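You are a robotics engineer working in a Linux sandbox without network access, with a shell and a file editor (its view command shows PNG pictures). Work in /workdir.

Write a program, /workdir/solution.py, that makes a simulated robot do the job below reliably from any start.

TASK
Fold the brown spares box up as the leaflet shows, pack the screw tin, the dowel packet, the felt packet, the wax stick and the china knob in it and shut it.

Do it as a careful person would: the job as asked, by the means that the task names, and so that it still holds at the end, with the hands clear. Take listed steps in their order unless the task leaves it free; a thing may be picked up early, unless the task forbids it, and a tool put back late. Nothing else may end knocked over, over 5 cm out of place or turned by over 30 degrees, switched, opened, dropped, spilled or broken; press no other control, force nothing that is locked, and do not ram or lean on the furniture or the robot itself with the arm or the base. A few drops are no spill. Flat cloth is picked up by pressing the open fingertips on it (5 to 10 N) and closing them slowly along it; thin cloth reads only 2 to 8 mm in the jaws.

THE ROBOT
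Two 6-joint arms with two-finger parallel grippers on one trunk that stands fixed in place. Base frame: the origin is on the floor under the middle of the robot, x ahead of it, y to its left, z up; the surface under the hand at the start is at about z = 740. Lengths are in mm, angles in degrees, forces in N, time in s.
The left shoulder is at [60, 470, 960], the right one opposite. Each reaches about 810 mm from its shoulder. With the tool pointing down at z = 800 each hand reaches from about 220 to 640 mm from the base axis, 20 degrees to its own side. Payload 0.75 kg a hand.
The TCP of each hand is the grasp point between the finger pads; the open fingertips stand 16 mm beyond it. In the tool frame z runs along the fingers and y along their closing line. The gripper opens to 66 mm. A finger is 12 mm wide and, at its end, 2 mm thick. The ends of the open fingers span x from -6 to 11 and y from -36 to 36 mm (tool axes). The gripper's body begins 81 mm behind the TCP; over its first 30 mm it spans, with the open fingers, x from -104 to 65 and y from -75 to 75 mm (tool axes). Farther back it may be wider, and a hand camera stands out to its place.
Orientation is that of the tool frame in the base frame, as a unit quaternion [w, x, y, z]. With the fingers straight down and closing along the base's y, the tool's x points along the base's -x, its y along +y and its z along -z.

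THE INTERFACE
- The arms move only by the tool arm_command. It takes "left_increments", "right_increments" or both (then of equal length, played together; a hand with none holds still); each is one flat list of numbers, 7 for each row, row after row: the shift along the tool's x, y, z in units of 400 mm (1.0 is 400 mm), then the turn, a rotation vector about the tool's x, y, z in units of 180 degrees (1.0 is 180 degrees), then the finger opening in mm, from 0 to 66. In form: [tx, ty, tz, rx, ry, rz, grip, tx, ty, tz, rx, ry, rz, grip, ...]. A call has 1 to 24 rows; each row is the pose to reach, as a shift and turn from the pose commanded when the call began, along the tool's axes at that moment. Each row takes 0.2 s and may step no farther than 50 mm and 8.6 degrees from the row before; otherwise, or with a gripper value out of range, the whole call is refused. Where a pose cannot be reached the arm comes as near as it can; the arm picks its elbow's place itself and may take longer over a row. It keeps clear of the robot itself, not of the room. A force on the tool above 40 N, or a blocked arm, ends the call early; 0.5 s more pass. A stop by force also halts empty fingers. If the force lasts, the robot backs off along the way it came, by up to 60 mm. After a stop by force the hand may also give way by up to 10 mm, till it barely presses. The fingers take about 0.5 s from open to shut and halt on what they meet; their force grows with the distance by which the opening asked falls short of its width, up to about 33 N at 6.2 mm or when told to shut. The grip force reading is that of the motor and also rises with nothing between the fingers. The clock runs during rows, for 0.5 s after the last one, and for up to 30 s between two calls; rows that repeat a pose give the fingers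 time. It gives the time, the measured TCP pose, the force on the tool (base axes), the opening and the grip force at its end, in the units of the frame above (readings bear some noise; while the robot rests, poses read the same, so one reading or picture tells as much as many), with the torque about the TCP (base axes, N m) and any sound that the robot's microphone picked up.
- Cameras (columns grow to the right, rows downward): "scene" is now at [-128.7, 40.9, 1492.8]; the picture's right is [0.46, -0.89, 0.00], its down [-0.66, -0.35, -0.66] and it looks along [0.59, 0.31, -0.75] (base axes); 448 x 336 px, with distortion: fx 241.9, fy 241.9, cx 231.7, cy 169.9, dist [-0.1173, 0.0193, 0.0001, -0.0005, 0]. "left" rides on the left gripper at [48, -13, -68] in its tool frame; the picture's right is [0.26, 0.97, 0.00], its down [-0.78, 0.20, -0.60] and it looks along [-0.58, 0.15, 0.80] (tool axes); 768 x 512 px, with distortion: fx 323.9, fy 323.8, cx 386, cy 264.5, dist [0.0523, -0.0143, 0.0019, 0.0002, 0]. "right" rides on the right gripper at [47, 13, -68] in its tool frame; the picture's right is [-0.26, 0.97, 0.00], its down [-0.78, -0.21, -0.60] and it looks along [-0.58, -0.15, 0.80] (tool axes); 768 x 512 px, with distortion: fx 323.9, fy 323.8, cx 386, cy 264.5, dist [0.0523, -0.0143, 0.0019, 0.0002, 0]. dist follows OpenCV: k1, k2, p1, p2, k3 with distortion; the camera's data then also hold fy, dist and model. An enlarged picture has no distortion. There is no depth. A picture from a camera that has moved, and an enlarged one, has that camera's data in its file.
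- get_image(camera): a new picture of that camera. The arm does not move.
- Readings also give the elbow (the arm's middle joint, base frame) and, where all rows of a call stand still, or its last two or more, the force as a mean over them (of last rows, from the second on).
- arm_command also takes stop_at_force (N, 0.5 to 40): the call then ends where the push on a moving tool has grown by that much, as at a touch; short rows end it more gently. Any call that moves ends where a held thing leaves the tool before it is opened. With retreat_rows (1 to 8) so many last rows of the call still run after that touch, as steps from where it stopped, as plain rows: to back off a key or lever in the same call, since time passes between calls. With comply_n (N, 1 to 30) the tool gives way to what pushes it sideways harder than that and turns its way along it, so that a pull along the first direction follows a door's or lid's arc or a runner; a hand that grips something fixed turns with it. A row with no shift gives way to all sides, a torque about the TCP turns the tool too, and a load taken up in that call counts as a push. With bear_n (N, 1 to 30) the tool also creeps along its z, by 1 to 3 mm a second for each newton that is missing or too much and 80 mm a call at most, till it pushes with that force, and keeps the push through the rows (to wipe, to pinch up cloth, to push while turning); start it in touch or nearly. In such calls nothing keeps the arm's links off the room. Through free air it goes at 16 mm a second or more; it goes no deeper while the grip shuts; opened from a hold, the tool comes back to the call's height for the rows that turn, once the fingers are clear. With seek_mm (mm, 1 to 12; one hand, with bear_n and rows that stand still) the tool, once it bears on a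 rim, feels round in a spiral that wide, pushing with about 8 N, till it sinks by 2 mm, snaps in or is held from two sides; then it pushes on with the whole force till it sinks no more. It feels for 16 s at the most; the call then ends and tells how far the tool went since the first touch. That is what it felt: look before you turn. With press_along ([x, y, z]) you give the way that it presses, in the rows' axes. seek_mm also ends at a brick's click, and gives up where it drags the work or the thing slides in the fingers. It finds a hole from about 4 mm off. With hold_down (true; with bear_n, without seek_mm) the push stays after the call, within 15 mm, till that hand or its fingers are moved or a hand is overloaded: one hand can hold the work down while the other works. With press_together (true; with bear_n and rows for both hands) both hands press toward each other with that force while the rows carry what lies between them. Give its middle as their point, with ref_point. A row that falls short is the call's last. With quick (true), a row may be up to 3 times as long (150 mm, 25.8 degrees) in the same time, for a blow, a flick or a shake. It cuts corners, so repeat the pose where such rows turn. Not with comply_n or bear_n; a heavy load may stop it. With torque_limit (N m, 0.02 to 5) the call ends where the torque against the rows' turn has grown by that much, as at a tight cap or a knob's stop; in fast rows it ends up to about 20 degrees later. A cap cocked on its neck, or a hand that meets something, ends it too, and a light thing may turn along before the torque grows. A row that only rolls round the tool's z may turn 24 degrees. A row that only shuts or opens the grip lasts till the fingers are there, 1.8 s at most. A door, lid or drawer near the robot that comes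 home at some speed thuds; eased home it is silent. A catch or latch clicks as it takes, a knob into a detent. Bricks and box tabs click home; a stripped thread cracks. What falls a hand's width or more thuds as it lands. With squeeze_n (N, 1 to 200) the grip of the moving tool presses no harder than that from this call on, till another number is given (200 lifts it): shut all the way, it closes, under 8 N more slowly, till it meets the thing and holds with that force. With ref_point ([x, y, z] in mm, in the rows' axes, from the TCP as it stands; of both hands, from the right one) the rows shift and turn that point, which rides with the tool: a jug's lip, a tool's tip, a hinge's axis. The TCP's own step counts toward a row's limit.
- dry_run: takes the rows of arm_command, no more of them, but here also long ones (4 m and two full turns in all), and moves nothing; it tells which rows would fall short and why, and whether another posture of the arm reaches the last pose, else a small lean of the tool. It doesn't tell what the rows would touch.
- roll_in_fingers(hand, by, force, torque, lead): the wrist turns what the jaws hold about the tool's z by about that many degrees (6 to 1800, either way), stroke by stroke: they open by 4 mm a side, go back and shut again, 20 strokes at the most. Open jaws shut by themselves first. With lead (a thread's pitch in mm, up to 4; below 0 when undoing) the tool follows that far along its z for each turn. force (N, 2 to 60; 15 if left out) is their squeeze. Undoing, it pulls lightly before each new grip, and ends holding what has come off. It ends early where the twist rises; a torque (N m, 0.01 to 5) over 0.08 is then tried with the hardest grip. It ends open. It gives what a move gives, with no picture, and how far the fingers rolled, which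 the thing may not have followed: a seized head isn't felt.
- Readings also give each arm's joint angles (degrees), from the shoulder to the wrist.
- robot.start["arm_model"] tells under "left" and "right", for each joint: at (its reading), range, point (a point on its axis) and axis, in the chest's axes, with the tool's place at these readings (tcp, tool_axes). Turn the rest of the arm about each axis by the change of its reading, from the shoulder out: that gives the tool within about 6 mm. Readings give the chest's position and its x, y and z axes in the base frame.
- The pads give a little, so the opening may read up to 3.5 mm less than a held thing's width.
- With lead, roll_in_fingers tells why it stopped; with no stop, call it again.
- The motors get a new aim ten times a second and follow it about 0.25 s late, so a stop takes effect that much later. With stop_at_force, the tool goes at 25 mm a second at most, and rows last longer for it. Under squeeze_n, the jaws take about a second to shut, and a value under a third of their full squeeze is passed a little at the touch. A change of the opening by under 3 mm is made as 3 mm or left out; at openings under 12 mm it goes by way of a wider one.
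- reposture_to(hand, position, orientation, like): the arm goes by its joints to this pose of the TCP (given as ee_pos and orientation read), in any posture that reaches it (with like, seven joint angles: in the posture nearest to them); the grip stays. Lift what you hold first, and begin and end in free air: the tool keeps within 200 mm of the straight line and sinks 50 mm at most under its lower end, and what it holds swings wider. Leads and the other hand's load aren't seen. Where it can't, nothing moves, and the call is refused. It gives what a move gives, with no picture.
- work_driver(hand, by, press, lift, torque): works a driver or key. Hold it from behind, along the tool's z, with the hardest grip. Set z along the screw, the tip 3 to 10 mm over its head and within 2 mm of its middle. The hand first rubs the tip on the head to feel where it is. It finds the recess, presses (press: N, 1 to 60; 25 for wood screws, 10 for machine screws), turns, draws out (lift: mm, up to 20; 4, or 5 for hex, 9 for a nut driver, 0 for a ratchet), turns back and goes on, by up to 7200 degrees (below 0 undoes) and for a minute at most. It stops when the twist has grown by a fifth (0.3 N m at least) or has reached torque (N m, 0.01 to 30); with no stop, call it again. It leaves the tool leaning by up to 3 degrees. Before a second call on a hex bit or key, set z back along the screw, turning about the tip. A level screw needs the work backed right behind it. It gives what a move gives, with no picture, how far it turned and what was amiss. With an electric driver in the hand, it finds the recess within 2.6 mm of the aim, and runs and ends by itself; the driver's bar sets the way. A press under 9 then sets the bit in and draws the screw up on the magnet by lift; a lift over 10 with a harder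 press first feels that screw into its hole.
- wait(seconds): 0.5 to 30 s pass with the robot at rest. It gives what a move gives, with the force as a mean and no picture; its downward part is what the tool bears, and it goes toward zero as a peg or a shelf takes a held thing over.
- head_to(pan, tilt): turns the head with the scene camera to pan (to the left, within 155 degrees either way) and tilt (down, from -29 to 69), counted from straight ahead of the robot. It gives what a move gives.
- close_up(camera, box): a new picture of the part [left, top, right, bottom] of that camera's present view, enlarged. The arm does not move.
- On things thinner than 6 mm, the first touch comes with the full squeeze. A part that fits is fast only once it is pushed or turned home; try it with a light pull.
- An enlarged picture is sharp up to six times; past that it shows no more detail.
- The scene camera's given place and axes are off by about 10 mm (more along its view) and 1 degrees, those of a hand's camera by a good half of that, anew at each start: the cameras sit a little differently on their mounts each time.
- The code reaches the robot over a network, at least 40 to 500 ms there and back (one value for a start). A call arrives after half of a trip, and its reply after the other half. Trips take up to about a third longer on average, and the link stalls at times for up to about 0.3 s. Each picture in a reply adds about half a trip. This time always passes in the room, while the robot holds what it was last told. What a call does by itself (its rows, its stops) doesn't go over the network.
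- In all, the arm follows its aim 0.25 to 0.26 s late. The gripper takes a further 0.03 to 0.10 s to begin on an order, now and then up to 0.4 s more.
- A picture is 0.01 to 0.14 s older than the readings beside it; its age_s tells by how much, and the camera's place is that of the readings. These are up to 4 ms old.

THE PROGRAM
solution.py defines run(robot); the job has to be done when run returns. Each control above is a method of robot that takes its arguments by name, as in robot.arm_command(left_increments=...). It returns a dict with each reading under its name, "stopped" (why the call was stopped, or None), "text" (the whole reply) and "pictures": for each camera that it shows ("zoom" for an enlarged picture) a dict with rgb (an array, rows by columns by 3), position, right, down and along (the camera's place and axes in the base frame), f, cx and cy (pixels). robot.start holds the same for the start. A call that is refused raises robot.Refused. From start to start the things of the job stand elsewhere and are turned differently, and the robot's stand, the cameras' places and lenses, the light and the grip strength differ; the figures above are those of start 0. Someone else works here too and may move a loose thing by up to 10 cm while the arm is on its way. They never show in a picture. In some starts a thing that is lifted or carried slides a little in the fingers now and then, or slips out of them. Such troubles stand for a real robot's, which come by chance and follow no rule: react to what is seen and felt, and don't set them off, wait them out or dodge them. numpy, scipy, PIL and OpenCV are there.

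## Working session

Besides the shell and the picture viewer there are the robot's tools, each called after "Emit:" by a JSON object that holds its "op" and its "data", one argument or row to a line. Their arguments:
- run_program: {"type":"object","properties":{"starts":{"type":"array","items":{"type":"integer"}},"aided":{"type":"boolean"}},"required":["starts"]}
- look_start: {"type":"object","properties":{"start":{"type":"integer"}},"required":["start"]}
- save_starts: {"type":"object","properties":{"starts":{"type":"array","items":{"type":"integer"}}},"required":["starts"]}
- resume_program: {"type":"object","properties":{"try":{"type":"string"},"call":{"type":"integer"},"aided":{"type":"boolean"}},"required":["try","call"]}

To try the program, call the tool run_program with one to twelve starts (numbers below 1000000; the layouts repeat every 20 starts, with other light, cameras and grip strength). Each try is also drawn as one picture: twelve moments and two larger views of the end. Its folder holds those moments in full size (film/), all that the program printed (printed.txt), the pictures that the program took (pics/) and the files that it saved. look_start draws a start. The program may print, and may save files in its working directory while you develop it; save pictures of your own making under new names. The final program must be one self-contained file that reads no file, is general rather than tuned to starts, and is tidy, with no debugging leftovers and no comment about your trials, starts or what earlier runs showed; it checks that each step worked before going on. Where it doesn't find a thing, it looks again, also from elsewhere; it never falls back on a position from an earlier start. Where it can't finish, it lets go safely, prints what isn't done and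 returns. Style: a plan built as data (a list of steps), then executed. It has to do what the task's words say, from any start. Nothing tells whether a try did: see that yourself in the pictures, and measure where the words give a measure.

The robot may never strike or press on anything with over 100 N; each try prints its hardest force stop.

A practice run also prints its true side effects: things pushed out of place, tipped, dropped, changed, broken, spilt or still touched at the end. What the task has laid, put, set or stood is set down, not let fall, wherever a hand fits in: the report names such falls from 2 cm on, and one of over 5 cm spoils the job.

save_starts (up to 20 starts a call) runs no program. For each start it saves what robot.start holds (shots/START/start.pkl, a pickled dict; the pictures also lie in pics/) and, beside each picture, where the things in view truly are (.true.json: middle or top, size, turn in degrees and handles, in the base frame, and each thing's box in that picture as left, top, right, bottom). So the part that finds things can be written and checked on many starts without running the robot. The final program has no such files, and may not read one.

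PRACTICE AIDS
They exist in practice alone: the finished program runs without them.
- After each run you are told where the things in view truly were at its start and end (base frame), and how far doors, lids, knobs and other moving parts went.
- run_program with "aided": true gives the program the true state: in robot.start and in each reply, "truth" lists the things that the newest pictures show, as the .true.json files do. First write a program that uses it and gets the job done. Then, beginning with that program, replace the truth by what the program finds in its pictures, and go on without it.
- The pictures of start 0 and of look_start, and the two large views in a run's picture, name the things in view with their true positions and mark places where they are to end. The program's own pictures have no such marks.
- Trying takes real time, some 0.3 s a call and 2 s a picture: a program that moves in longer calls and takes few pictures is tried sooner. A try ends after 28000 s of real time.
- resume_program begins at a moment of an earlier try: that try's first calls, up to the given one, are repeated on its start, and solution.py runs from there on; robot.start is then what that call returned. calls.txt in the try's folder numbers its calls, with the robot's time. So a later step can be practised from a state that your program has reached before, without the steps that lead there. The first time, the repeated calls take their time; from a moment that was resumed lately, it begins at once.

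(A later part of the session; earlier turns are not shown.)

```bash
cd /workdir; sed -n 860,1330p solution.py
```

```text
    def distance(self, P):
        """How far points lie from the thing (from its rim if it is hollow), seen from above."""
        d = np.abs(apply(inv(self.pose), P)[..., :2]) - (np.array([self.length, self.width]) / 2 - self.radius)
        outside = np.linalg.norm(np.maximum(d, 0), axis=-1) + np.minimum(d.max(-1), 0) - self.radius
        return np.abs(outside + 2) - 2 if self.name in HOLLOW else outside

    def edges(self, view):
        """Points on the silhouette in a view, their normals in the picture, and that none is of card against table."""
        C, camera = np.concatenate([self.ring(self.foot), self.ring(self.top)]), view.camera
        hull = C[cv2.convexHull(view.pixels(C, camera).astype(np.float32), returnPoints=False)[:, 0]]
        P, along = [], []
        for a, b in zip(hull, np.roll(hull, -1, 0)):
            n = math.ceil(np.linalg.norm(b - a) / 5)
            P += [a + (b - a) * (i + .5) / n for i in range(n)]
            along += [unit(b - a)] * n
        P = np.array(P)
        normal = unit(view.pixels(P + .2 * np.array(along), camera) - view.pixels(P, camera))[:, ::-1] * [1, -1]
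        return P, normal, np.zeros(len(P), bool)

    def tint(self, view):
        """How much each pixel has the part's colour, from 0 to 1."""
        hue, saturation, value = cv2.split(cv2.cvtColor(blurred(view.rgb, 1), cv2.COLOR_RGB2HSV).astype(np.float32))
        if not self.colour:
            return np.clip((70 - saturation) / 25, 0, 1) * np.clip((value - blurred(value, 25) + 12) / 16, 0, 1)
        middle, spread, palest, darkest = self.colour
        bright = np.clip((value / np.percentile(value, 90) - darkest) / .15, 0, 1)
        return (np.abs(wrapped(2 * hue - middle)) < spread) * np.clip((saturation - palest) / 25, 0, 1) * bright


def mean_seen(views, P, value):
    """The mean of a measure over the points along P's first axis, in the views that show them."""
    total, count = 0, 1e-3 + .3 * len(P)
    for i, view in enumerate(views):
        uv = view.pixels(P)
        clear = sample(view.clear, uv)
        total, count = total + (value(i, uv) * clear).sum(0), count + clear.sum(0)
    return total / count


def outline_seen(views, part):
    """The share of the part's silhouette that the views bear out."""
    hits, tried = 0, 0
    for view in views:
        P, normal, bare = part.edges(view)
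        uv = view.pixels(P)
        hits += view.nearest_edge(uv, normal, 2.5, bare)[1].sum()
        tried += (sample(view.clear, uv) > .99).sum()
    return hits / max(tried, .6 * len(P) * min(2, len(views)))


def find_part(views, near, reach, others=()):
    """Looks for a part round a place. Gives it, and how sure that is from 0 to 1."""
    tints = [near.tint(view) for view in views]
    shifts = grid(reach, 3)
    spots = near.pose[:3, 3] + Z * near.top + shifts
    patch = grid(10, 5)[:, None]
    halo = (near.length / 2 + 10) * np.array([[(*heading(a), 0)] for a in range(0, 360, 20)])

    def coloured(P):
        return mean_seen(views, P, lambda i, uv: sample(tints[i], uv))

    def marked(i, uv):
        return np.linalg.norm(sample(views[i].smoothed(1.5), uv)[..., 2:], axis=-1)
    score = coloured(patch + spots)
    if near.round:
        score *= np.clip(place_scores(views, near, shifts, 3) / 20, 0, None)
    else:
        score *= np.clip(1 - 2 * coloured(halo + spots), .2, 1)
    for other in others:
        score[other.distance(spots) < near.width / 2 - 4] = 0
        if other.name == 'tray':
            score[~in_polygon(other.ring()[:, :2], spots)] *= .5
    best = (near, 0)
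    for _ in range(6):
        spot = spots[score.argmax()]
        score[np.linalg.norm(spots - spot, axis=1) < 30] = 0
        part = search_place(views, near.placed(*spot[:2], 0), 21, [0] if near.round else np.arange(0, 180, 7.5), 3)
        part = search_place(views, part, 3, [0] if near.round else np.arange(-4, 5, 2), 1)
        top = patch + apply(part.pose, Z * part.top)
        sure = outline_seen(views, part) * min(1, 4 * coloured(top)[0])
        sure *= all(other.distance(part.pose[:3, 3]) > part.width / 2 - 6 for other in others)
        if not part.colour:
            sure *= np.clip(1.4 - 2 * mean_seen(views, (top + top.mean(0)) / 2, marked)[0], 0, 1)
        best = max(best, (part, sure), key=lambda result: result[1])
    return best


def find_tray(views, near, reach):
    """Finds the tray by its edges, then sets its outline where its grey meets the table's yellow."""
    tray = search_place(views, near, reach, np.arange(0, 180, 4), 8)
    shifts, turns = grid(12, 1), np.arange(-4, 4.1, .5)
    score = np.zeros((len(turns), len(shifts)))
    for view in views:
        yellow = view.log[..., 0] - view.log[..., 2]
        for i, turn in enumerate(turns):
            P, normal, _ = tray.placed(tray.x, tray.y, tray.yaw + turn).edges(view)
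            uv, aside = view.pixels(P[::2, None] + shifts), 2 * normal[::2, None]
            contrast = np.clip(sample(yellow, uv + aside) - sample(yellow, uv - aside), -.2, .2)
            score[i] += (contrast * sample(view.clear, uv)).sum(0)
    i, j = np.unravel_index(score.argmax(), score.shape)
    tray = tray.placed(tray.x + shifts[j, 0], tray.y + shifts[j, 1], tray.yaw + turns[i])
    return tray, outline_seen(views, tray)


# ---------------------------------------------------------------- folding

class Crease:
    """The upright plane across a crease that lies on the table: s runs outward from the crease, z up.

    The hand closes in that plane, turned either way round (1 or -1) and tilted out of it by some degrees.
    """

    def __init__(self, box, name, turn, tilt):
        _, point, way, outline = PANELS[name]
        self.box, self.name, self.turn, self.tilt = box, name, turn, tilt
        self.length = {'wall top': 60.2, 'front wall': 56.4 + ROLL * cs(box['wall top'])[0]}.get(
            name, ((np.array(outline) - point) @ way).max())
        self.deepest = 45 if name == 'wall top' else self.length + 3
        self.out = box.pose[:3, :3] @ (*way, 0)
        self.origin = apply(box.pose, (point[0], 222 if 'wing' in name else point[1], 5 * abs(cs(tilt)[1])))
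        if name in ('wall top', 'front wall', 'lid flap'):
            self.origin += 10 * turn * np.cross(Z, self.out)

    def tool(self, lean, opening, tip, finger):
        """The pose with the inner (-1) or outer (1) fingertip at tip, the hand leaning inward."""
        c, s = cs(lean)
        return at(frame(s * self.out - c * Z, self.out * self.turn) @ ry(self.tilt), TIP + Y * finger * self.turn * opening / 2,
                  self.origin + self.out * tip[0] + Z * tip[1])

    def read(self, arm, finger):
        p = apply(arm.now, TIP + Y * finger * self.turn * arm.width / 2) - self.origin
        return np.array([p @ self.out, p[2]])

    def edge(self, angle, side=1.5):
        """The flap's far edge, so much to the outer side of the card's middle."""
        return self.length * heading(angle) + side * heading(angle - 90)


def touch(arm, crease, lean, tip, finger):
    """Sets one fingertip down lightly and tells the height at which it is read there."""
    arm.path([crease.tool(lean, OPEN, (tip[0], tip[1] + 5), finger)], hold=0)
    arm.path([crease.tool(lean, OPEN, (tip[0], tip[1] - 1), finger)], mm=2, push=-Z * 6, hold=2)
    return crease.read(arm, finger)[1]


def lift(arm, c, by=42, press=16):
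    """Starts a flat flap: one finger pins the card behind the crease, the other takes the flap up by its edge."""
    n = c.length
    arm.travel(c.tool(2, OPEN, (n + 5 - OPEN, 70), -1))
    on_card = touch(arm, c, 2, (n + 1 - OPEN, 1.4), -1)
    arm.path([c.tool(2, OPEN, (n + 1 - OPEN, 7), -1)], hold=0)
    on_table = touch(arm, c, -6, (n + 7, -1.4), 1)
    level = -math.degrees(math.asin(np.clip((on_card - on_table) / OPEN, -.1, .15)))
    arm.path([c.tool(-6, OPEN, (n + 7, on_table + .4), 1)])
    arm.path([c.tool(-6, OPEN, (n - 5, on_table + .4), 1)], mm=2)
    edge = c.read(arm, 1)[0]
    pin = np.array([edge - OPEN, on_card])
    arm.path([c.tool(lean, OPEN, (edge, on_table), 1) for lean in (-6, level - .4)], deg=2, push=-Z * 8)
    arm.path([(c.tool(level - .4, OPEN - 1, pin, -1), OPEN - 6)], hold=4, squeeze_n=7, push=-Z * 14)
    inside = arm.width + 1 - n

    def leaning(lean, up=0.0, opening=None):
        ca, sa = cs(lean - level)
        span = inside * ca + math.sqrt(max(0, n * n - (inside * sa) ** 2))
        return c.tool(lean, opening or span, pin + [0, up], -1), opening or span - 6
    arm.path([leaning(level + a) for a in (1, 2, 3.5)], hold=0, push=-Z * press, squeeze_n=7)
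    arm.bear([leaning(a) for a in range(3, by + 1, 3)], press)
    arm.wait(2)
    arm.path([leaning(by * (1 - .7 * f), 8 * f, OPEN) for f in np.linspace(.1, 1, 6)], hold=0, squeeze_n=FULL_GRIP)
    arm.path([c.tool(0, OPEN, pin + [0, 65], -1)])


def squeeze_plan(c, start, pin, top, most=44):
    """Rows of (flap angle, lean, opening) while the outer finger folds the flap toward the pinning one."""
    height, rows = (c.edge(start) - pin)[1], []
    for angle in np.arange(start, max(start, top) + .1):
        v = c.edge(angle) - pin
        lean = bearing(v) - math.degrees(math.asin(min(1, height / np.linalg.norm(v))))
        if rows and angle > 70 + rows[-1][1]:
            lean = rows[-1][1] + .6
        if rows and lean > most and angle < most + 48:
            break
        lean = min(lean, most)
        across, flare = heading(lean), .098 * (v @ heading(lean + 90))
        if angle < 95 + lean:
            opening = v @ across - flare
        else:
            opening = (c.edge(angle, 0) - pin) @ heading(angle - 90) / (across @ heading(angle - 90))
        if rows and angle > 100 and (c.edge(angle, -1.5) - pin) @ across < -flare - 1:
            break
        rows.append((angle, lean, opening))
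    kept = rows[:1]
    for row in rows[1:]:
        if abs(row[1] - kept[-1][1]) >= 4 or abs(row[2] - kept[-1][2]) >= 3.2:
            kept.append(row)
    return np.array(kept + rows[-1:])


def squeeze(arm, c, start, top):
    """Folds a raised flap on, as far as top where the fingers allow it."""
    edge = c.edge(start)
    inside = OPEN + .098 * edge[1] - edge[0]
    shift = 3 if inside < c.deepest else 0
    pin = np.array([-min(inside - 1, c.deepest), 1.5])
    plan = squeeze_plan(c, start, pin, top if pin[0] < -28 else min(top, 122))
    pin[0] -= shift
    over = edge[0] + 7 - OPEN
    arm.travel(c.tool(-1, OPEN, (over, max(70, edge[1] + 12)), -1))
    arm.path([c.tool(-1, OPEN, (over, max(5, edge[1] - 8)), -1)], mm=15, hold=0)
    arm.path([c.tool(-1, OPEN, pin + [0, 3.5], -1)], mm=4)
    arm.path([c.tool(0, OPEN, pin, -1)], mm=2)
    arm.path([c.tool(0, OPEN, pin, -1)], push=-Z * 16)
    for part, grip in ((plan[plan[:, 0] < 100], 9), (plan[plan[:, 0] >= 100], 20)):
        arm.bear([(c.tool(lean, w - 2, pin, -1), max(0, w - 3)) for _, lean, w in part], 20, squeeze_n=grip)
    arm.wait(2)
    _, lean, w = plan[-1]
    arm.path([(c.tool(lean * (1 - .75 * f), w + (OPEN - w) * f, pin, -1), w + (OPEN - w) * f)
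              for f in np.linspace(0, 1, 9)], hold=0, push=-Z * 8, squeeze_n=FULL_GRIP)
    arm.path([c.tool(lean * .2, OPEN, pin + [0, 15], -1), c.tool(0, OPEN, (max(-40, pin[0]), 70), -1)])


def ear_plan(box, name, top):
    """Rows of (pose, opening, ear angle) while one finger pins the base and the other sweeps the ear round."""
    side, (_, v0), (_, sv), outline = PANELS[name]
    su, start = np.sign(outline[0][0]), box[name] + np.clip(-box[name], 0, 10)
    turn, to_side = -su * sv, inv(box.panels()[side])

    def polar(radius, angle):
        return np.array([su * (HALF_U - radius * cs(angle)[1]), v0 + sv * radius * cs(angle)[0], 1.5])
    room = min(1, (64.5 - 53 * max(0, cs(box[side])[0])) / 70)
    pinned_at = min(start + min(50, math.degrees(math.asin(room))), 105)
    pin, rows = polar(70, pinned_at), []
    for angle in np.arange(start - 40, 170, 2.0):
        across = polar(np.interp(angle - pinned_at, (10, 50), (46, 44)), angle) - pin
        opening = np.linalg.norm(across)
        if opening > OPEN and angle > pinned_at:
            break
        if opening > OPEN + 1.5:
            continue
        opening, (c, s) = min(opening, OPEN), cs(2)
        R = frame(s * unit(across) - c * Z, across * turn) @ ry(np.interp(angle, (52, 80), (14, 0)))
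        T = box.pose @ at(R, (-1.7, -turn * opening / 2, 16), pin)
        F = apply(to_side @ T, np.concatenate([finger_corners(opening, turn, d)[4:] for d in range(2, 66, 3)]))
        radius = np.hypot(F[:, 2], F[:, 1] - v0)
        pushed = np.degrees(np.arctan2(F[:, 2], sv * (F[:, 1] - v0)) + 1.4 / radius)
        rows.append((T, opening, np.where(in_polygon(outline, np.column_stack([F[:, 0], v0 + sv * radius])), pushed, -99).max()))
        if rows[-1][2] >= top:
            break
    return turn, rows


def sweep_ear(arm, box, name, top, press=22):
    """Folds an ear of a standing side inward, as far as top where the arm allows it."""
    turn, plan = ear_plan(box, name, top)
    plan = list(itertools.takewhile(lambda row: arm.room(row[0]) > 5, plan))
    if not plan:
        raise Trouble(f'the {name} is out of reach')
    kept = plan[:1]
    for row in plan[1:]:
        if abs(row[1] - kept[-1][1]) >= 3.1 or gap(row[0], kept[-1][0])[1] > 5:
            kept.append(row)
    kept.append(plan[-1])
    T, opening, _ = plan[0]
    aside = T[:3, 1] * turn * [1, 1, 0] * (10 + .9 * np.clip(-box[name], 0, 10))
    arm.travel(moved(T, Z * 70 + aside), opening)
    arm.path([moved(T, Z * 32 + aside), moved(T, Z * 8)], mm=10, hold=0, squeeze_n=FULL_GRIP)
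    arm.path([T], mm=3)
    arm.path([T], push=-Z * press)
    arm.bear([row[:2] for row in kept], press)
    arm.wait(2)
    arm.path([row[:2] for row in kept[::-1] if row[2] > .6 * plan[-1][2] - 15] or [arm.aim], push=-Z * 8, hold=0)
    arm.rise(75)


def roll_over(arm, c, spot=42, drag=10):
    """Draws the front wall upright by the inner wall, turns that down behind the ears and pinches its tabs home."""
    wall = c.box['front wall']
    roof = wall + c.box['wall top'] + c.box['inner wall']

    def on_roof(f):
        slope = roof + (180 - roof) * f
        return WALL * heading(wall + (90 - wall) * f) + spot * heading(slope) + 1.4 * heading(slope - 90) - [drag * f, 0]

    def drawing(f):
        opening = np.interp(f, (.5, .8, 1), (OPEN, 61, 53))
        return c.tool(-22, opening, on_roof(f), -1), opening
    arm.travel(c.tool(-22, OPEN, on_roof(0) + [10, 20], -1))
    arm.path([c.tool(-22, OPEN, on_roof(0) + [2, 3], -1)], mm=5, squeeze_n=FULL_GRIP)
    arm.path([drawing(f) for f in np.linspace(0, 1, 9)], mm=5, deg=3, hold=2)
    c = copy.copy(c)
    c.origin = c.origin - 14 * c.out
    turn_down(arm, c)
    pinch_tabs(arm, c)


def turn_down(arm, c, radius=40):
    """Turns the inner wall down with one finger, while the other backs the front wall.

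    The wall drags the ears in and sticks on top of them, so the finger eases off now and then and lets them spring back.
    """
    def turned(a):
        tip = np.array([-ROLL, WALL]) + radius * heading(180 + a) + 1.4 * heading(90 + a)
        span = np.array([2.2, min(36, tip[1])]) - tip
        return c.tool(bearing(span), np.linalg.norm(span), tip, -1), np.linalg.norm(span)
    arm.path([turned(13)], mm=4, deg=3, hold=0, push=-Z * 5)
    arm.path([turned(0)], mm=4, deg=3, hold=0)
    reached = 2
    for _ in range(12):
        arm.path([turned(reached + 18)], mm=4, deg=3, hold=0, push=-Z * 5)
        reached = math.degrees(math.asin(min(1, (WALL + 1.4 - c.read(arm, -1)[1]) / radius)))
        if reached > 42:
            break
        if np.linalg.norm(arm.force) > 16:
            arm.path([turned(reached - 3)], mm=4, deg=3, hold=0)
    arm.path([turned(55), turned(65)], mm=5, deg=3, hold=0)


def pinch_tabs(arm, c):
    """Pinches the two front walls together at their feet, so that the tabs click into their slots on letting go.

    The tabs dig into the base on their way. Rocking the hand lifts the inner wall and walks them on.
    """
    arm.path([(c.tool(0, 34, (2, z), 1), 34) for z in (12, 4)], mm=5, hold=0, squeeze_n=FULL_GRIP)
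    arm.path([(c.tool(0, 26, (2, 4), 1), 24), (c.tool(0, 18, (2, 4), 1), 0)], mm=5, hold=5)
    for _ in range(12):
        if arm.width < 10:
            break
        arm.path([c.tool(lean, arm.width, (2, 4), 1) for lean in (-10, 4, 0)], deg=3, hold=3)
    arm.path([(arm.aim, 40)], hold=2)
    arm.rise(90)


def pinch_again(arm, c):
    """Comes down over a front wall whose inner wall is turned down already, and pinches the two."""
    clear = WALL * cs(c.box['front wall'])[0] + 12
    arm.travel(c.tool(0, OPEN, (clear, 85), 1))
    arm.path([c.tool(0, OPEN, (clear, 12), 1)], mm=10, hold=0)
    pinch_tabs(arm, c)


def press_roll(arm, c):
    """Presses on top of the double wall, so that its tabs drop all the way into their slots."""
    spot = np.array([-ROLL + 1.5, WALL + CARD])
    arm.travel(c.tool(0, 0, spot + [0, 25], 1), 0)
    arm.path([c.tool(0, 0, spot + [0, 2], 1)], mm=6, hold=0, squeeze_n=FULL_GRIP)
    arm.path([c.tool(0, 0, spot - [0, 1], 1)], mm=2, push=-Z * 14, hold=4)
    arm.rise(40)


def take_wall(arm, c, height=25):
    """Pinches a standing wall, leaving it at its slant. Gives the hand's pose in the box's frame."""
    slant = np.clip(c.box[c.name], 70, 90)
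    middle = (-ROLL / 2 if c.name == 'front wall' else 0) + height * cs(slant)[0]
    over = middle + 15 * cs(c.box[c.name])[0]
    arm.travel(c.tool(0, 0, (over, 75), 1), 40)
    arm.path([c.tool(0, 0, (over, 35), 1), c.tool(slant - 90, 0, (middle, height), 1)], mm=12, hold=0)
    arm.close(arm.aim, 12)
    if arm.width > 14:
        raise Trouble(f'the {c.name} is not between the fingers')
    return inv(c.box.pose) @ arm.aim


def release_wall(arm):
    arm.path([(arm.aim, 36)], hold=2, squeeze_n=FULL_GRIP)
    arm.rise(60)


def slide(arm, c, goal):
    """Slides the box over the table by one of its walls."""
    hold = take_wall(arm, c)
    arm.path([goal.pose @ hold], mm=15, deg=3)
    release_wall(arm)


def tip_up(arm, c):
    """Creases the back wall, which lies on the table, by tipping the box over it and back.

    The box levers the fingers apart, so they take the front wall at its foot.
    """
    hold = take_wall(arm, c, 8)
    arm.path([(arm.aim, 0)], squeeze_n=FULL_GRIP)
    hinge = np.array([0, HALF_V, 0])
    way = [c.box.pose @ at(rx(-a), hinge, hinge - Z * min(3, .15 * a)) @ hold for a in range(0, 91, 5)]
    arm.path(way[1:], hold=0)
    arm.path(way[::-1])
    release_wall(arm)


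def on_lid(wall, lid, radius=LID):
    """A point on the lid's outer face, in the plane across the back wall's crease."""
    return WALL * heading(wall) + radius * heading(wall + lid) + CARD / 2 * heading(wall + lid - 90)


def shut_lid(arm, c):
    """Raises the lid with one finger, and with the other bends its flap and leads it in behind the front wall.

    From the upright on, the second finger bears down on the flap: the box would slide away otherwise.
    """
    def pushing(lean, wall, lid, radius):
        return c.tool(lean, OPEN, on_lid(wall, lid, radius), 1), OPEN

    def pinching(wall, lid, flap, radius=132, down=33):
        back, normal = on_lid(wall, lid, radius), wall + lid - 90
        corner = on_lid(wall, lid) - CARD / 2 * (heading(normal) - heading(normal + flap))
        span = back - corner - down * heading(wall + lid + flap)
        opening = min(OPEN, np.linalg.norm(span))
        return c.tool(bearing(span), opening, back, 1), opening

    wall, lid, flap = (c.box[name] for name in ('back wall', 'lid', 'lid flap'))
    end, bent = on_lid(wall, lid), lid + 12
    upright = max(wall, 92 - bent)
    arm.travel(c.tool(-15, OPEN, end + [30, 60], 1), height=TABLE + 260)
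    arm.path([c.tool(-20, OPEN, end + [5, -22], 1)], squeeze_n=FULL_GRIP)
    stages = [
        [c.tool(-20, OPEN, on_lid(a, lid + 6) - [8, 18], 1) for a in np.linspace(wall, max(wall, 48 - lid), 3)],
        [pushing(lean, max(wall, upright - short), bent, 138) for lean, short in ((-22, 22), (-34, 11), (-44, 0))],
        [pinching(upright, bent, flap - 16, 139, 38), pinching(upright, bent, flap, 139, 35)],
        [pinching(upright, bent + 4, 90, 138)],
        [pinching(upright + (90 - upright) * f ** 3, bent + 4 + (57 - bent) * f, 95, 138 - 6 * f) for f in np.linspace(.2, 1, 5)],
        [pinching(90, *row) for row in ((63, 103), (64.5, 110), (66, 117), (66, 117))],
        [pinching(90, a, 117) for a in (69, 72, 76)],
        [pushing(15, 90, 77, 132)] * 2 + [pushing(8, 90, a, 132) for a in (83, 91, 91, 91)],
    ]
    for points in stages:
        arm.path(points, mm=10, deg=4, hold=0)
    arm.path([moved(arm.aim, Z * 100)], mm=8)


def press_lid(arm, c):
    """Presses a lid home whose flap is behind the front wall already."""
    arm.travel(c.tool(8, OPEN, on_lid(90, min(c.box['lid'], 88) - 10, 132), 1))
    arm.path([c.tool(8, OPEN, on_lid(90, 91, 132), 1)], mm=8, hold=3)
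    arm.rise(60)


# ---------------------------------------------------------------- packing

GRASP_HEIGHT = TABLE + TRAY_FLOOR + 1.5
OVER_PARTS, OVER_WALLS = 36, 66
GENTLE_GRIP = 8
# Where each part goes in the box, with its length toward the lid.
SPOTS = {'screw tin': (-38, 36), 'dowel packet': (46, 31), 'felt packet': (-43, -40), 'wax stick': (2, 0),
         'china knob': (45, -44)}


def walls_of(box):
    return Part('walls', box.x, box.y, box.yaw)


def clearance(T, opening, things):
    """The least level distance between the fingers and the things that stand as high as they do."""
    corners = [finger_corners(opening, sign, back)[4:] for sign in (-1, 1) for back in (0, 5, 12, 20, 35, 52)]
    P = apply(T, np.concatenate(corners + [(C + np.roll(C, 1, 0)) / 2 for C in corners]))
    return min([thing.distance(P)[P[:, 2] < thing.pose[2, 3] + thing.top + 2].min(initial=99) for thing in things] + [99])


def reaches_down(arm, T):
    return arm.room(T, moved(T, Z * (OVER_WALLS + 10))) > 4


def best_grasp(arm, part, things, most_pitch):
    """The hand's pose and opening that take the part across its width, as upright and as clear of the rest as can be."""
    turns = range(0, 360, 15 if part.round else 90 if part.length == part.width else 180)
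    options = []
    for turn, pitch, spare in itertools.product(turns, range(-most_pitch, most_pitch + 1, 5), (16, 9)):
        R = rz(part.yaw + turn) @ ry(pitch) @ DOWN
        T, opening = at(R, TIP, (part.x, part.y, GRASP_HEIGHT + .1 * abs(pitch))), min(OPEN, part.width + spare)
        twist = abs(wrapped(part.yaw + turn + 50))
        if twist < 100 and reaches_down(arm, T):
            room = clearance(T, opening, things)
            options.append((3 * min(room, 4) + spare / 2 - abs(pitch) / 2 - twist / 40, T, opening))
```

```bash
cd /workdir; sed -n 1330,1801p solution.py
```

```text
            options.append((3 * min(room, 4) + spare / 2 - abs(pitch) / 2 - twist / 40, T, opening))
    return max(options, key=lambda option: option[0])[1:] if options else None


def free_spot(part, box, packed):
    """The part as it should lie in the box: at its own spot, or else at the nearest one that is free."""
    def cost(spot):
        there = part.placed(*apply(box.pose, spot)[:2], box.yaw - 90)
        hand = at(rz(there.yaw) @ DOWN, TIP, (there.x, there.y, GRASP_HEIGHT))
        room = min([clearance(hand, part.width + 8, packed)]
                   + [64 - abs(spot[0]) - part.width / 2, 61 - abs(spot[1]) - part.length / 2]
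                   + [other.distance(there.ring()).min() for other in packed]
                   + [there.distance(other.ring()).min() for other in packed])
        return math.dist(spot[:2], SPOTS[part.name]) - 40 * min(room, 0), there
    return min(map(cost, grid(88, 4) + (*SPOTS[part.name], 0)), key=lambda result: result[0])[1]


def nearer_spot(part, things):
    """The part at a free place that is better to reach."""
    def cost(there):
        room = min(thing.distance(there.ring()).min() for thing in things)
        return np.linalg.norm(there.pose[:3, 3] - shoulder('left')) - 30 * min(room, 16)
    return min((part.placed(part.x + dx, part.y + dy, part.yaw) for dx, dy, _ in grid(60, 6) + (-50, 70, 0)), key=cost)


def lies_in(part, box):
    """Whether the part is in the box and out of the way of the lid's wings and flap."""
    return (np.abs(apply(inv(box.pose), part.ring())[:, :2]) < (82, 69)).all()


def setting_down(grasp, goal):
    """The hand's pose that sets what it took at the grasp down as the goal lies."""
    R = rz(goal.yaw + 90 - bearing(grasp[:2, 1])) @ grasp[:3, :3]
    return at(R, TIP, (goal.x, goal.y, apply(grasp, TIP)[2] - 1))


def pick_up(arm, part, grasp, opening):
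    """From above the grasp: goes down, closes gently and lifts the part over the others."""
    arm.path([(moved(grasp, Z * 30), opening)], mm=15, hold=0)
    arm.path([grasp], mm=8)
    if arm.now[2, 3] > grasp[2, 3] + 6:
        raise Trouble(f'the fingers met something above the {part.name}')
    arm.close(grasp, GENTLE_GRIP)
    if arm.width < 12:
        raise Trouble(f'the {part.name} is not between the fingers')
    arm.carrying = True


def carry(arm, grasp, goal, walls):
    """Takes what is held to the goal, as low as the way allows, and sets it down."""
    held, way = arm.width, [blend(grasp, goal, f) for f in np.linspace(0, 1, 17)]
    near = np.array([walls.distance(T[:3, 3]) < 75 for T in way])
    arm.path([moved(T, Z * (OVER_WALLS if high else OVER_PARTS)) for T, high in zip(way, near)], mm=20, hold=0)
    if arm.width < held - 8:
        raise Slipped('the hand is empty')
    arm.path([moved(goal, Z * 12)], mm=12, hold=0)
    arm.path([goal], mm=4)
    arm.carrying = False
    arm.path([(goal, min(OPEN, arm.width + 10))], hold=3, squeeze_n=FULL_GRIP)
    arm.path([moved(goal, Z * 25), moved(goal, Z * 90)], mm=12, hold=0)


def tray_shift(tray, box, edge):
    """How far the tray can be drawn toward the left shoulder before the table ends or the box is in the way."""
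    def gain(shift):
        ring = tray.ring() + shift
        free = ring[:, 0].min() > min(edge + 15, tray.ring()[:, 0].min() - 1) and ring[:, 1].max() < box.y - HALF_V - 35
        return -np.linalg.norm(tray.pose[:3, 3] + shift - shoulder('left')) - .2 * np.linalg.norm(shift) - 999 * (not free)
    return max(grid(70, 5) + (-60, 70, 0), key=gain)


def slide_tray(arm, tray, shift, things):
    """Slides the tray by its rim, held where the pull goes most nearly through its middle."""
    options = []
    for turn, along in itertools.product(range(0, 360, 90), range(-100, 101, 5)):
        half, out = np.roll([tray.length / 2, tray.width / 2], turn // 90), rz(tray.yaw + turn)
        arm_of = out @ (half[0] - 2, along, 0)
        T = at(rz(wrapped(tray.yaw + turn + 140, 180) - 50) @ DOWN, TIP, (*(tray.pose[:3, 3] + arm_of)[:2], GRASP_HEIGHT - .8))
        if abs(along) < half[1] - 20 and reaches_down(arm, T) and reaches_down(arm, moved(T, shift)):
            room = min(clearance(T, 20, things), 5)
            options.append((20 * room - np.linalg.norm(np.cross(arm_of, unit(shift))), T))
    if not options:
        raise Trouble("the tray's rim is out of reach")
    T = max(options, key=lambda option: option[0])[1]
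    arm.travel(moved(T, Z * 40), 20)
    arm.path([T], mm=8, squeeze_n=FULL_GRIP)
    arm.close(T, FULL_GRIP)
    arm.path([moved(T, shift)], mm=10)
    arm.path([(arm.aim, 20)], hold=2)
    arm.rise(70)


# ---------------------------------------------------------------- the job

SIGHT = unit([-.21, .055, 1.085])
PARKED = {'left': pose(DOWN, (330, 560, 1080)), 'right': pose(DOWN, (350, -450, 1000))}
# Each view: the camera's place, the point looked at and the turn of the hand, about the middle of what is looked at.
CALIBRATION_VIEWS = [
    ((-120, 0, 330), (-60, 0), -15), ((-200, -60, 260), (20, 0), -15), ((50, 40, 260), (-90, 0), -15),
    ((0, -150, 300), (0, -100), 75), ((0, -230, 240), (0, -20), 75), ((-150, 60, 260), (20, 130), 75),
    ((20, 0, 300), (-10, 0), 140), ((-120, 120, 260), (0, 0), 140), ((-60, -170, 260), (0, 0), -150),
    ((-160, -50, 260), (20, -100), -105), ((0, 200, 280), (0, 140), -105), ((0, 250, 240), (0, 30), -105)]
BOX_VIEWS = [((-170, -50, 330), (-50, 0), -15), ((-10, 150, 320), (60, 60), -15), ((20, -190, 290), (0, -70), 75)]
TRAY_VIEWS = [((0, 160, 300), (0, 60), -105), ((-160, 40, 300), (-60, 15), -15), ((0, 200, 300), (0, 0), 75)]
PART_VIEWS = [((0, 50, 280), (0, 0), -105), ((-70, 0, 280), (0, 0), -15)]
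OTHER_VIEWS = [((-160, 170, 330), (0, 0), 120), ((-160, 120, 330), (-60, 50), -60), ((-120, -90, 360), (0, 0), 30)]
ROLLED = dict.fromkeys(('front wall', 'wall top', 'inner wall', 'left side', 'right side',
                        'left front ear', 'right front ear'), 90)
HALF_ROLLED = {'front wall': 58, 'wall top': 50, 'inner wall': 60}
AJAR = {'back wall': 42, 'lid': 25}
SHUT = {'back wall': 90, 'lid': 90, 'lid flap': 88, 'left lid wing': 90, 'right lid wing': 90}


def view_pose(arm, eye, target, turn):
    """The hand's pose that shows the target in the part of the picture that the fingers leave free."""
    R = rz(turn) @ DOWN
    now, wanted = R @ SIGHT, unit(target - eye)
    R = from_rotvec(unit(np.cross(now, wanted)) * math.degrees(math.acos(min(1, now @ wanted)))) @ R
    return at(R, arm.mount[:3, 3], eye)


def views_of(box, name):
    """Views from outside that show best how far a panel is folded, the best one first."""
    _, _, way, outline = PANELS[name]
    middle = apply(inv(box.pose) @ box.panels()[name], (*np.mean(outline, 0), 0))
    for lean, far, turn in itertools.product((28, 15, 0, -20), (270, 220), (-15, 165) if way[0] else (75, -105)):
        back = np.array([*(np.array(way) * cs(lean)[1]), cs(lean)[0]])
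        yield middle + far * back, (middle - middle[2] * back)[:2], turn


class Job:
    """The steps of the job. Each looks at what it has done, tries again if need be, and tells whether it worked."""

    def __init__(self, robot):
        self.robot = robot
        self.arm = Arm(robot, 'left')
        self.box = self.first = self.edge = self.tray = self.tray_home = None
        self.loose, self.parts = set(), {}

    def picture(self):
        self.arm.wait(.5)
        return View(self.robot.get_image(camera='left')['pictures']['left'], self.arm)

    def pictures_from(self, origin, spots):
        for eye, target, turn in spots:
            T = view_pose(self.arm, apply(origin, eye), apply(origin, (*target, 0)), turn + yaw_of(origin))
            if self.arm.room(T) > 3 and self.attempt(Arm.travel, T, OPEN, min(T[2, 3], TABLE + 190)):
                yield self.picture()

    def attempt(self, move, *args):
        """Makes a move, or backs out of it where it is stopped. Tells whether it ran to its end."""
        try:
            move(self.arm, *args)
            return True
        except (Trouble, self.robot.Refused) as trouble:
            print(f'Backing off from {move.__name__}: {trouble}')
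            self.arm.let_go()
            return False

    def work(self, move, name, *args):
        """Makes a move across a crease, with the hand set as suits the arm's joints best."""
        best, crease = -99, None
        for tilt, turn in itertools.product((0, 5, -5, 10, -10), (1, -1)):
            if best < 25 - 1.5 * abs(tilt):
                trial = Crease(self.box, name, turn, tilt)
                score = min(25, Ghost(self.arm).rehearse(move, trial, *args)) - 1.5 * abs(tilt)
                if score > best:
                    best, crease = score, trial
        if crease:
            self.attempt(move, crease, *args)
        else:
            print(f'The {name} is out of reach')

    def find_blank(self):
        Arm(self.robot, 'right').swing(PARKED['right'])
        scene = View(self.robot.start['pictures']['scene'])
        for pan in (20, 40, 30):
            self.box, found = find_blank(scene)
            if found > .4:
                self.edge = table_edge(scene, self.box) - self.box.x
                return True
            self.arm.swing(PARKED['left'])
            self.robot.head_to(pan=pan, tilt=52)
            scene = View(self.robot.get_image(camera='scene')['pictures']['scene'])
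        return False

    def fit_camera(self, view):
        """Finds how the camera sits on the hand."""
        grips = [view]
        for opening in (45, 25):
            self.arm.path([(self.arm.aim, opening)], hold=4)
            grips.append(self.picture())
        self.arm.path([(self.arm.aim, OPEN)], hold=3)
        self.arm.mount = fit_mount('left', grips)

    def calibrate(self):
        """Fits the errors of the arm's readings to views of the flat blank from all round."""
        for reach in (90, 160, 160):
            self.arm.offset, self.arm.shift, views = np.zeros(6), np.zeros(3), []
            for view in self.pictures_from(pose(np.eye(3), apply(self.box.pose, (0, 60, 0))), CALIBRATION_VIEWS):
                if not views:
                    self.fit_camera(view)
                    self.box = search_place([view], self.box, reach, np.arange(-reach / 9, reach / 9 + 1, 2), 5)
                views.append(view)
                self.box, _ = refine(views, self.box, (30, 18, 10, 6, 3) if len(views) < 6 else (8, 4), arm=self.arm)
            self.box, found = refine(views, self.box, (4, 3, 2), arm=self.arm)
            if found > .62:
                self.first, self.edge = self.box, self.edge + self.box.x
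                return True
        return False

    def look(self, ranges=None, v=0, guesses=()):
        """Finds the box again. ranges holds the creases that were just worked, with the angles that they may have.

        Each guess holds angles that may have changed all at once; the pictures decide between them and the old ones.
        """
        ranges, views = ranges or {}, []
        self.loose |= set(ranges)
        for name in list(ranges)[:'back wall' not in ranges]:
            views += itertools.islice(self.pictures_from(self.box.pose, views_of(self.box, name)), 1)
        for spots in (BOX_VIEWS, OTHER_VIEWS):
            views += self.pictures_from(self.box.pose @ pose(np.eye(3), (0, v, 0)), spots)
            box, found = max((track(views, self.box.folded(guess), ranges, self.loose) for guess in ({}, *guesses)),
                             key=lambda result: result[1])
            if found > .5:
                self.box = box
                return
        raise Trouble('the box does not look as it should')

    def centre(self, dy, within):
        """Slides the box by a standing wall to where there is room round it, if it has strayed from there."""
        rolled = min(self.box['front wall'], self.box['inner wall']) > 80
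        walls = ['front wall'] if rolled else [name for name in ('left side', 'right side') if self.box[name] > 58]
        goal = (self.edge + 180, self.first.y + dy, 0)

        def near(limit):
            return math.dist(goal[:2], (self.box.x, self.box.y)) < limit and abs(self.box.yaw) < 3 + limit / 6
        for _ in range(3):
            if near(within) or not walls:
                break
            self.work(slide, walls[0], self.box.placed(*goal))
            self.box = self.box.placed(*goal)
            self.look()
        return near(within + 20)

    def bend(self, name, top):
        """Starts a flat panel, or folds a raised one toward top, and sees how far it has sprung back."""
        start = self.box[name]
        self.centre(-50 if 'lid' in name else 20, 12 if start < 7 and 'left' in name else 30)
        if start < 7:
            self.work(lift, name)
        else:
            self.work(squeeze, name, self.box[name], top)
        if 'side' in name and start > 40:
            self.loose |= set(ears_of(name))
        self.look({name: (-3, min(100, 42 + 1.5 * start))}, 190 if 'lid' in name else 0)

    def raise_flap(self, name, top, least):
        """Bends a panel over and over till it stays at the least angle."""
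        for _ in range(10):
            if self.box[name] >= least:
                return True
            self.bend(name, top + 5 * (self.box[name] > least - 9))
        return self.box[name] >= least - 5

    def raise_side(self, name):
        """A side will stand upright once it has been folded so far that its ears have been bent back a little."""
        top = 153 if 'left' in name else 163
        for _ in range(10):
            if self.box[name] > 76:
                if self.box[name] > 91 or np.mean([self.box[ear] for ear in ears_of(name)]) < -10:
                    return True
                top += 2
            self.bend(name, top)
        return self.box[name] > 80

    def raise_sides(self):
        """Begins with the side that has the more room for the hand."""
        order = ('left side', 'right side')[::1 if self.box.x - self.edge > 180 else -1]
        return all(map(self.raise_side, order)) and self.centre(20, 20)

    def fold_ear(self, name, top, least):
        for _ in range(4):
            if self.box[name] >= least:
                return True
            self.centre(20, 35)
            self.attempt(sweep_ear, self.box, name, top)
            self.look({name: (-51, 99)})
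        return self.box[name] >= 50

    def square_side(self, name):
        """Sets a side upright again that its ear has pushed outward."""
        for _ in range(2):
            if self.box[name] >= 85:
                return True
            self.work(squeeze, name, self.box[name], 95)
            self.look({name: (40, 100)})
        return self.box[name] >= 80

    def roll_front(self):
        """Rolls the front wall over. It is fast when it stays upright and its tabs have clicked."""
        clicks = self.arm.clicks
        for _ in range(4):
            self.centre(20, 45)
            turned_down = self.box['front wall'] + self.box['wall top'] + self.box['inner wall'] > 205
            self.work(pinch_again if turned_down else roll_over, 'front wall')
            self.loose = {'left back ear', 'right back ear'}
            if self.arm.clicks == clicks:
                self.look({'front wall': (40, 92), 'inner wall': (0, 120), 'left side': (70, 92), 'right side': (70, 92)},
                          guesses=(HALF_ROLLED, ROLLED))
            else:
                self.box = self.box.folded(ROLLED)
                self.look()
            if self.box['front wall'] > 82:
                self.box = self.box.folded(ROLLED)
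                self.work(press_roll, 'front wall')
            if self.arm.clicks > clicks:
                return True
        return False

    def crease_back(self):
        """Creases the back wall till the lid stands off the table, and seats the front wall again after the strain."""
        for _ in range(4):
            self.centre(20, 14)
            self.work(tip_up, 'front wall')
            self.look({'back wall': (0, 70), 'lid': (-3, 24)})
            if self.box['back wall'] > 18:
                self.work(press_roll, 'front wall')
                return True
        return False

    def others(self, name):
        """What else stands round a part."""
        return [part for part in self.parts.values() if part.name != name] + [self.tray, walls_of(self.box)]

    def survey(self):
        """Finds the tray and the parts that are still on it or near it."""
        near, views = self.tray or Part('tray', self.first.x - 10, self.first.y - 360), []
        wanted = [name for name in SPOTS if name not in self.parts or not lies_in(self.parts[name], self.box)]
        for spots, least in ((TRAY_VIEWS, .65), (OTHER_VIEWS, .45)):
            views += self.pictures_from(pose(np.eye(3), near.pose[:3, 3]), spots)
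            self.tray, sure = find_tray(views, near, 160)
            near = self.tray if sure > .5 else near
            self.parts = {name: part for name, part in self.parts.items() if name not in wanted}
            for name in wanted:
                part, found = find_part(views, Part(name, near.x, near.y), 240, self.others(name))
                if found > least:
                    self.parts[name] = part
            if sure > .5 and len(self.parts) == len(SPOTS):
                return True
        return False

    def seek(self, name):
        """Finds a part round the place where it should be, and else wherever it is."""
        near, views = self.parts[name], []
        for spots, reach, least in ((PART_VIEWS, 45, .62), (OTHER_VIEWS, 210, .45)):
            views += self.pictures_from(pose(np.eye(3), near.pose[:3, 3]), spots)
            part, sure = find_part(views, near, reach, self.others(name))
            if sure > least:
                self.parts[name] = part
                return True
        del self.parts[name]
        return self.survey()

    def shift_tray(self, shift):
        tray = self.tray
        self.attempt(slide_tray, tray, shift, list(self.parts.values()) + [walls_of(self.box)])
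        self.tray = tray.placed(tray.x + shift[0], tray.y + shift[1], tray.yaw)
        return self.survey()

    def move_part(self, arm, part, grasp, opening):
        """Takes a part to the box, if it is still where it was seen. One that is far off is only brought nearer."""
        arm.travel(moved(grasp, Z * 75), opening, TABLE + 150)
        view = self.picture()
        there = search_place([view], part, 6, [0], 1)
        if outline_seen([view], there) < .5:
            return
        grasp = moved(grasp, there.pose[:3, 3] - part.pose[:3, 3])
        if -grasp[2, 2] < cs(17)[0]:
            goal = nearer_spot(part.placed(part.x, part.y, bearing(grasp[:2, 1]) - 90), self.others(part.name))
        else:
            goal = free_spot(part, self.box, [other for other in self.parts.values() if lies_in(other, self.box)])
        try:
            pick_up(arm, part, grasp, opening)
            carry(arm, grasp, setting_down(grasp, goal), walls_of(self.box))
        finally:
            self.parts[part.name] = part.placed(*apply(arm.now, TIP)[:2], goal.yaw)

    def pack(self, name):
        """Puts a part into the box. Where it lies too far off, the tray is drawn nearer first."""
        for _ in range(6):
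            part = self.parts[name]
            if lies_in(part, self.box):
                return True
            grasp = best_grasp(self.arm, part, self.others(name), 10 if self.tray_home is None else 35)
            if grasp:
                self.attempt(self.move_part, part, *grasp)
                found = self.seek(name)
            else:
                self.tray_home = self.tray_home or self.tray
                found = self.shift_tray(tray_shift(self.tray, self.box, self.edge))
            if not found:
                return False
        return lies_in(self.parts[name], self.box)

    def return_tray(self):
        home = (self.tray_home or self.tray).pose[:3, 3]
        for _ in range(3):
            if math.dist(home, self.tray.pose[:3, 3]) < 15:
                break
            self.shift_tray(home - self.tray.pose[:3, 3])
        return math.dist(home, self.tray.pose[:3, 3]) < 45

    def shut(self):
        self.look()
        for _ in range(5):
            if self.box['back wall'] + self.box['lid'] > 160:
                self.work(press_lid, 'back wall')
            else:
                self.centre(20, 45)
                self.work(shut_lid, 'back wall')
            self.loose = set()
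            self.look({'back wall': (15, 96), 'lid': (0, 96)}, guesses=(AJAR, SHUT))
            if self.box['back wall'] > 84 and self.box['back wall'] + self.box['lid'] > 171:
                return True
        return False

    def park(self):
        return any(self.attempt(Arm.travel, PARKED['left']) for _ in range(2))


PLAN = [
    ('find the blank', Job.find_blank),
    ('calibrate the arm', Job.calibrate),
    ('raise the sides', Job.raise_sides),
    ('fold the left back ear in', Job.fold_ear, 'left back ear', 148, 74),
    ('fold the right back ear in', Job.fold_ear, 'right back ear', 148, 74),
    ('fold the left front ear in', Job.fold_ear, 'left front ear', 148, 72),
    ('fold the right front ear in', Job.fold_ear, 'right front ear', 148, 72),
    ('crease the top of the front wall', Job.raise_flap, 'wall top', 150, 80),
    ('raise the front wall', Job.raise_flap, 'front wall', 115, 55),
    ('square the left side', Job.square_side, 'left side'),
    ('square the right side', Job.square_side, 'right side'),
    ('roll the front wall over the ears', Job.roll_front),
    ('crease the flap', Job.raise_flap, 'lid flap', 122, 64),
    ('crease the left wing', Job.raise_flap, 'left lid wing', 150, 85),
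    ('crease the right wing', Job.raise_flap, 'right lid wing', 150, 85),
    ('crease the back wall', Job.crease_back),
    ('find the parts', Job.survey),
    *((f'pack the {name}', Job.pack, name) for name in SPOTS),
    ('put the tray back', Job.return_tray),
    ('shut the lid', Job.shut),
    ('take the hand away', Job.park),
]


def run(robot):
    job, todo = Job(robot), list(PLAN)
    try:
        while todo:
            _, step, *args = todo[0]
            if not step(job, *args):
                break
            del todo[0]
    except (Trouble, robot.Refused) as trouble:
        print(f'Stopped: {trouble}')
    if todo:
        job.attempt(Arm.let_go)
        job.park()
        print('Not done: ' + ', '.join(what for what, *_ in todo))
    else:
        print('The box is folded, packed and shut.')
```

```bash
cd /workdir; cp solution.py old/final_c.py; python3 -m pyflakes solution.py 2>&1 | head
```

```text
python3.13: No module named pyflakes
```

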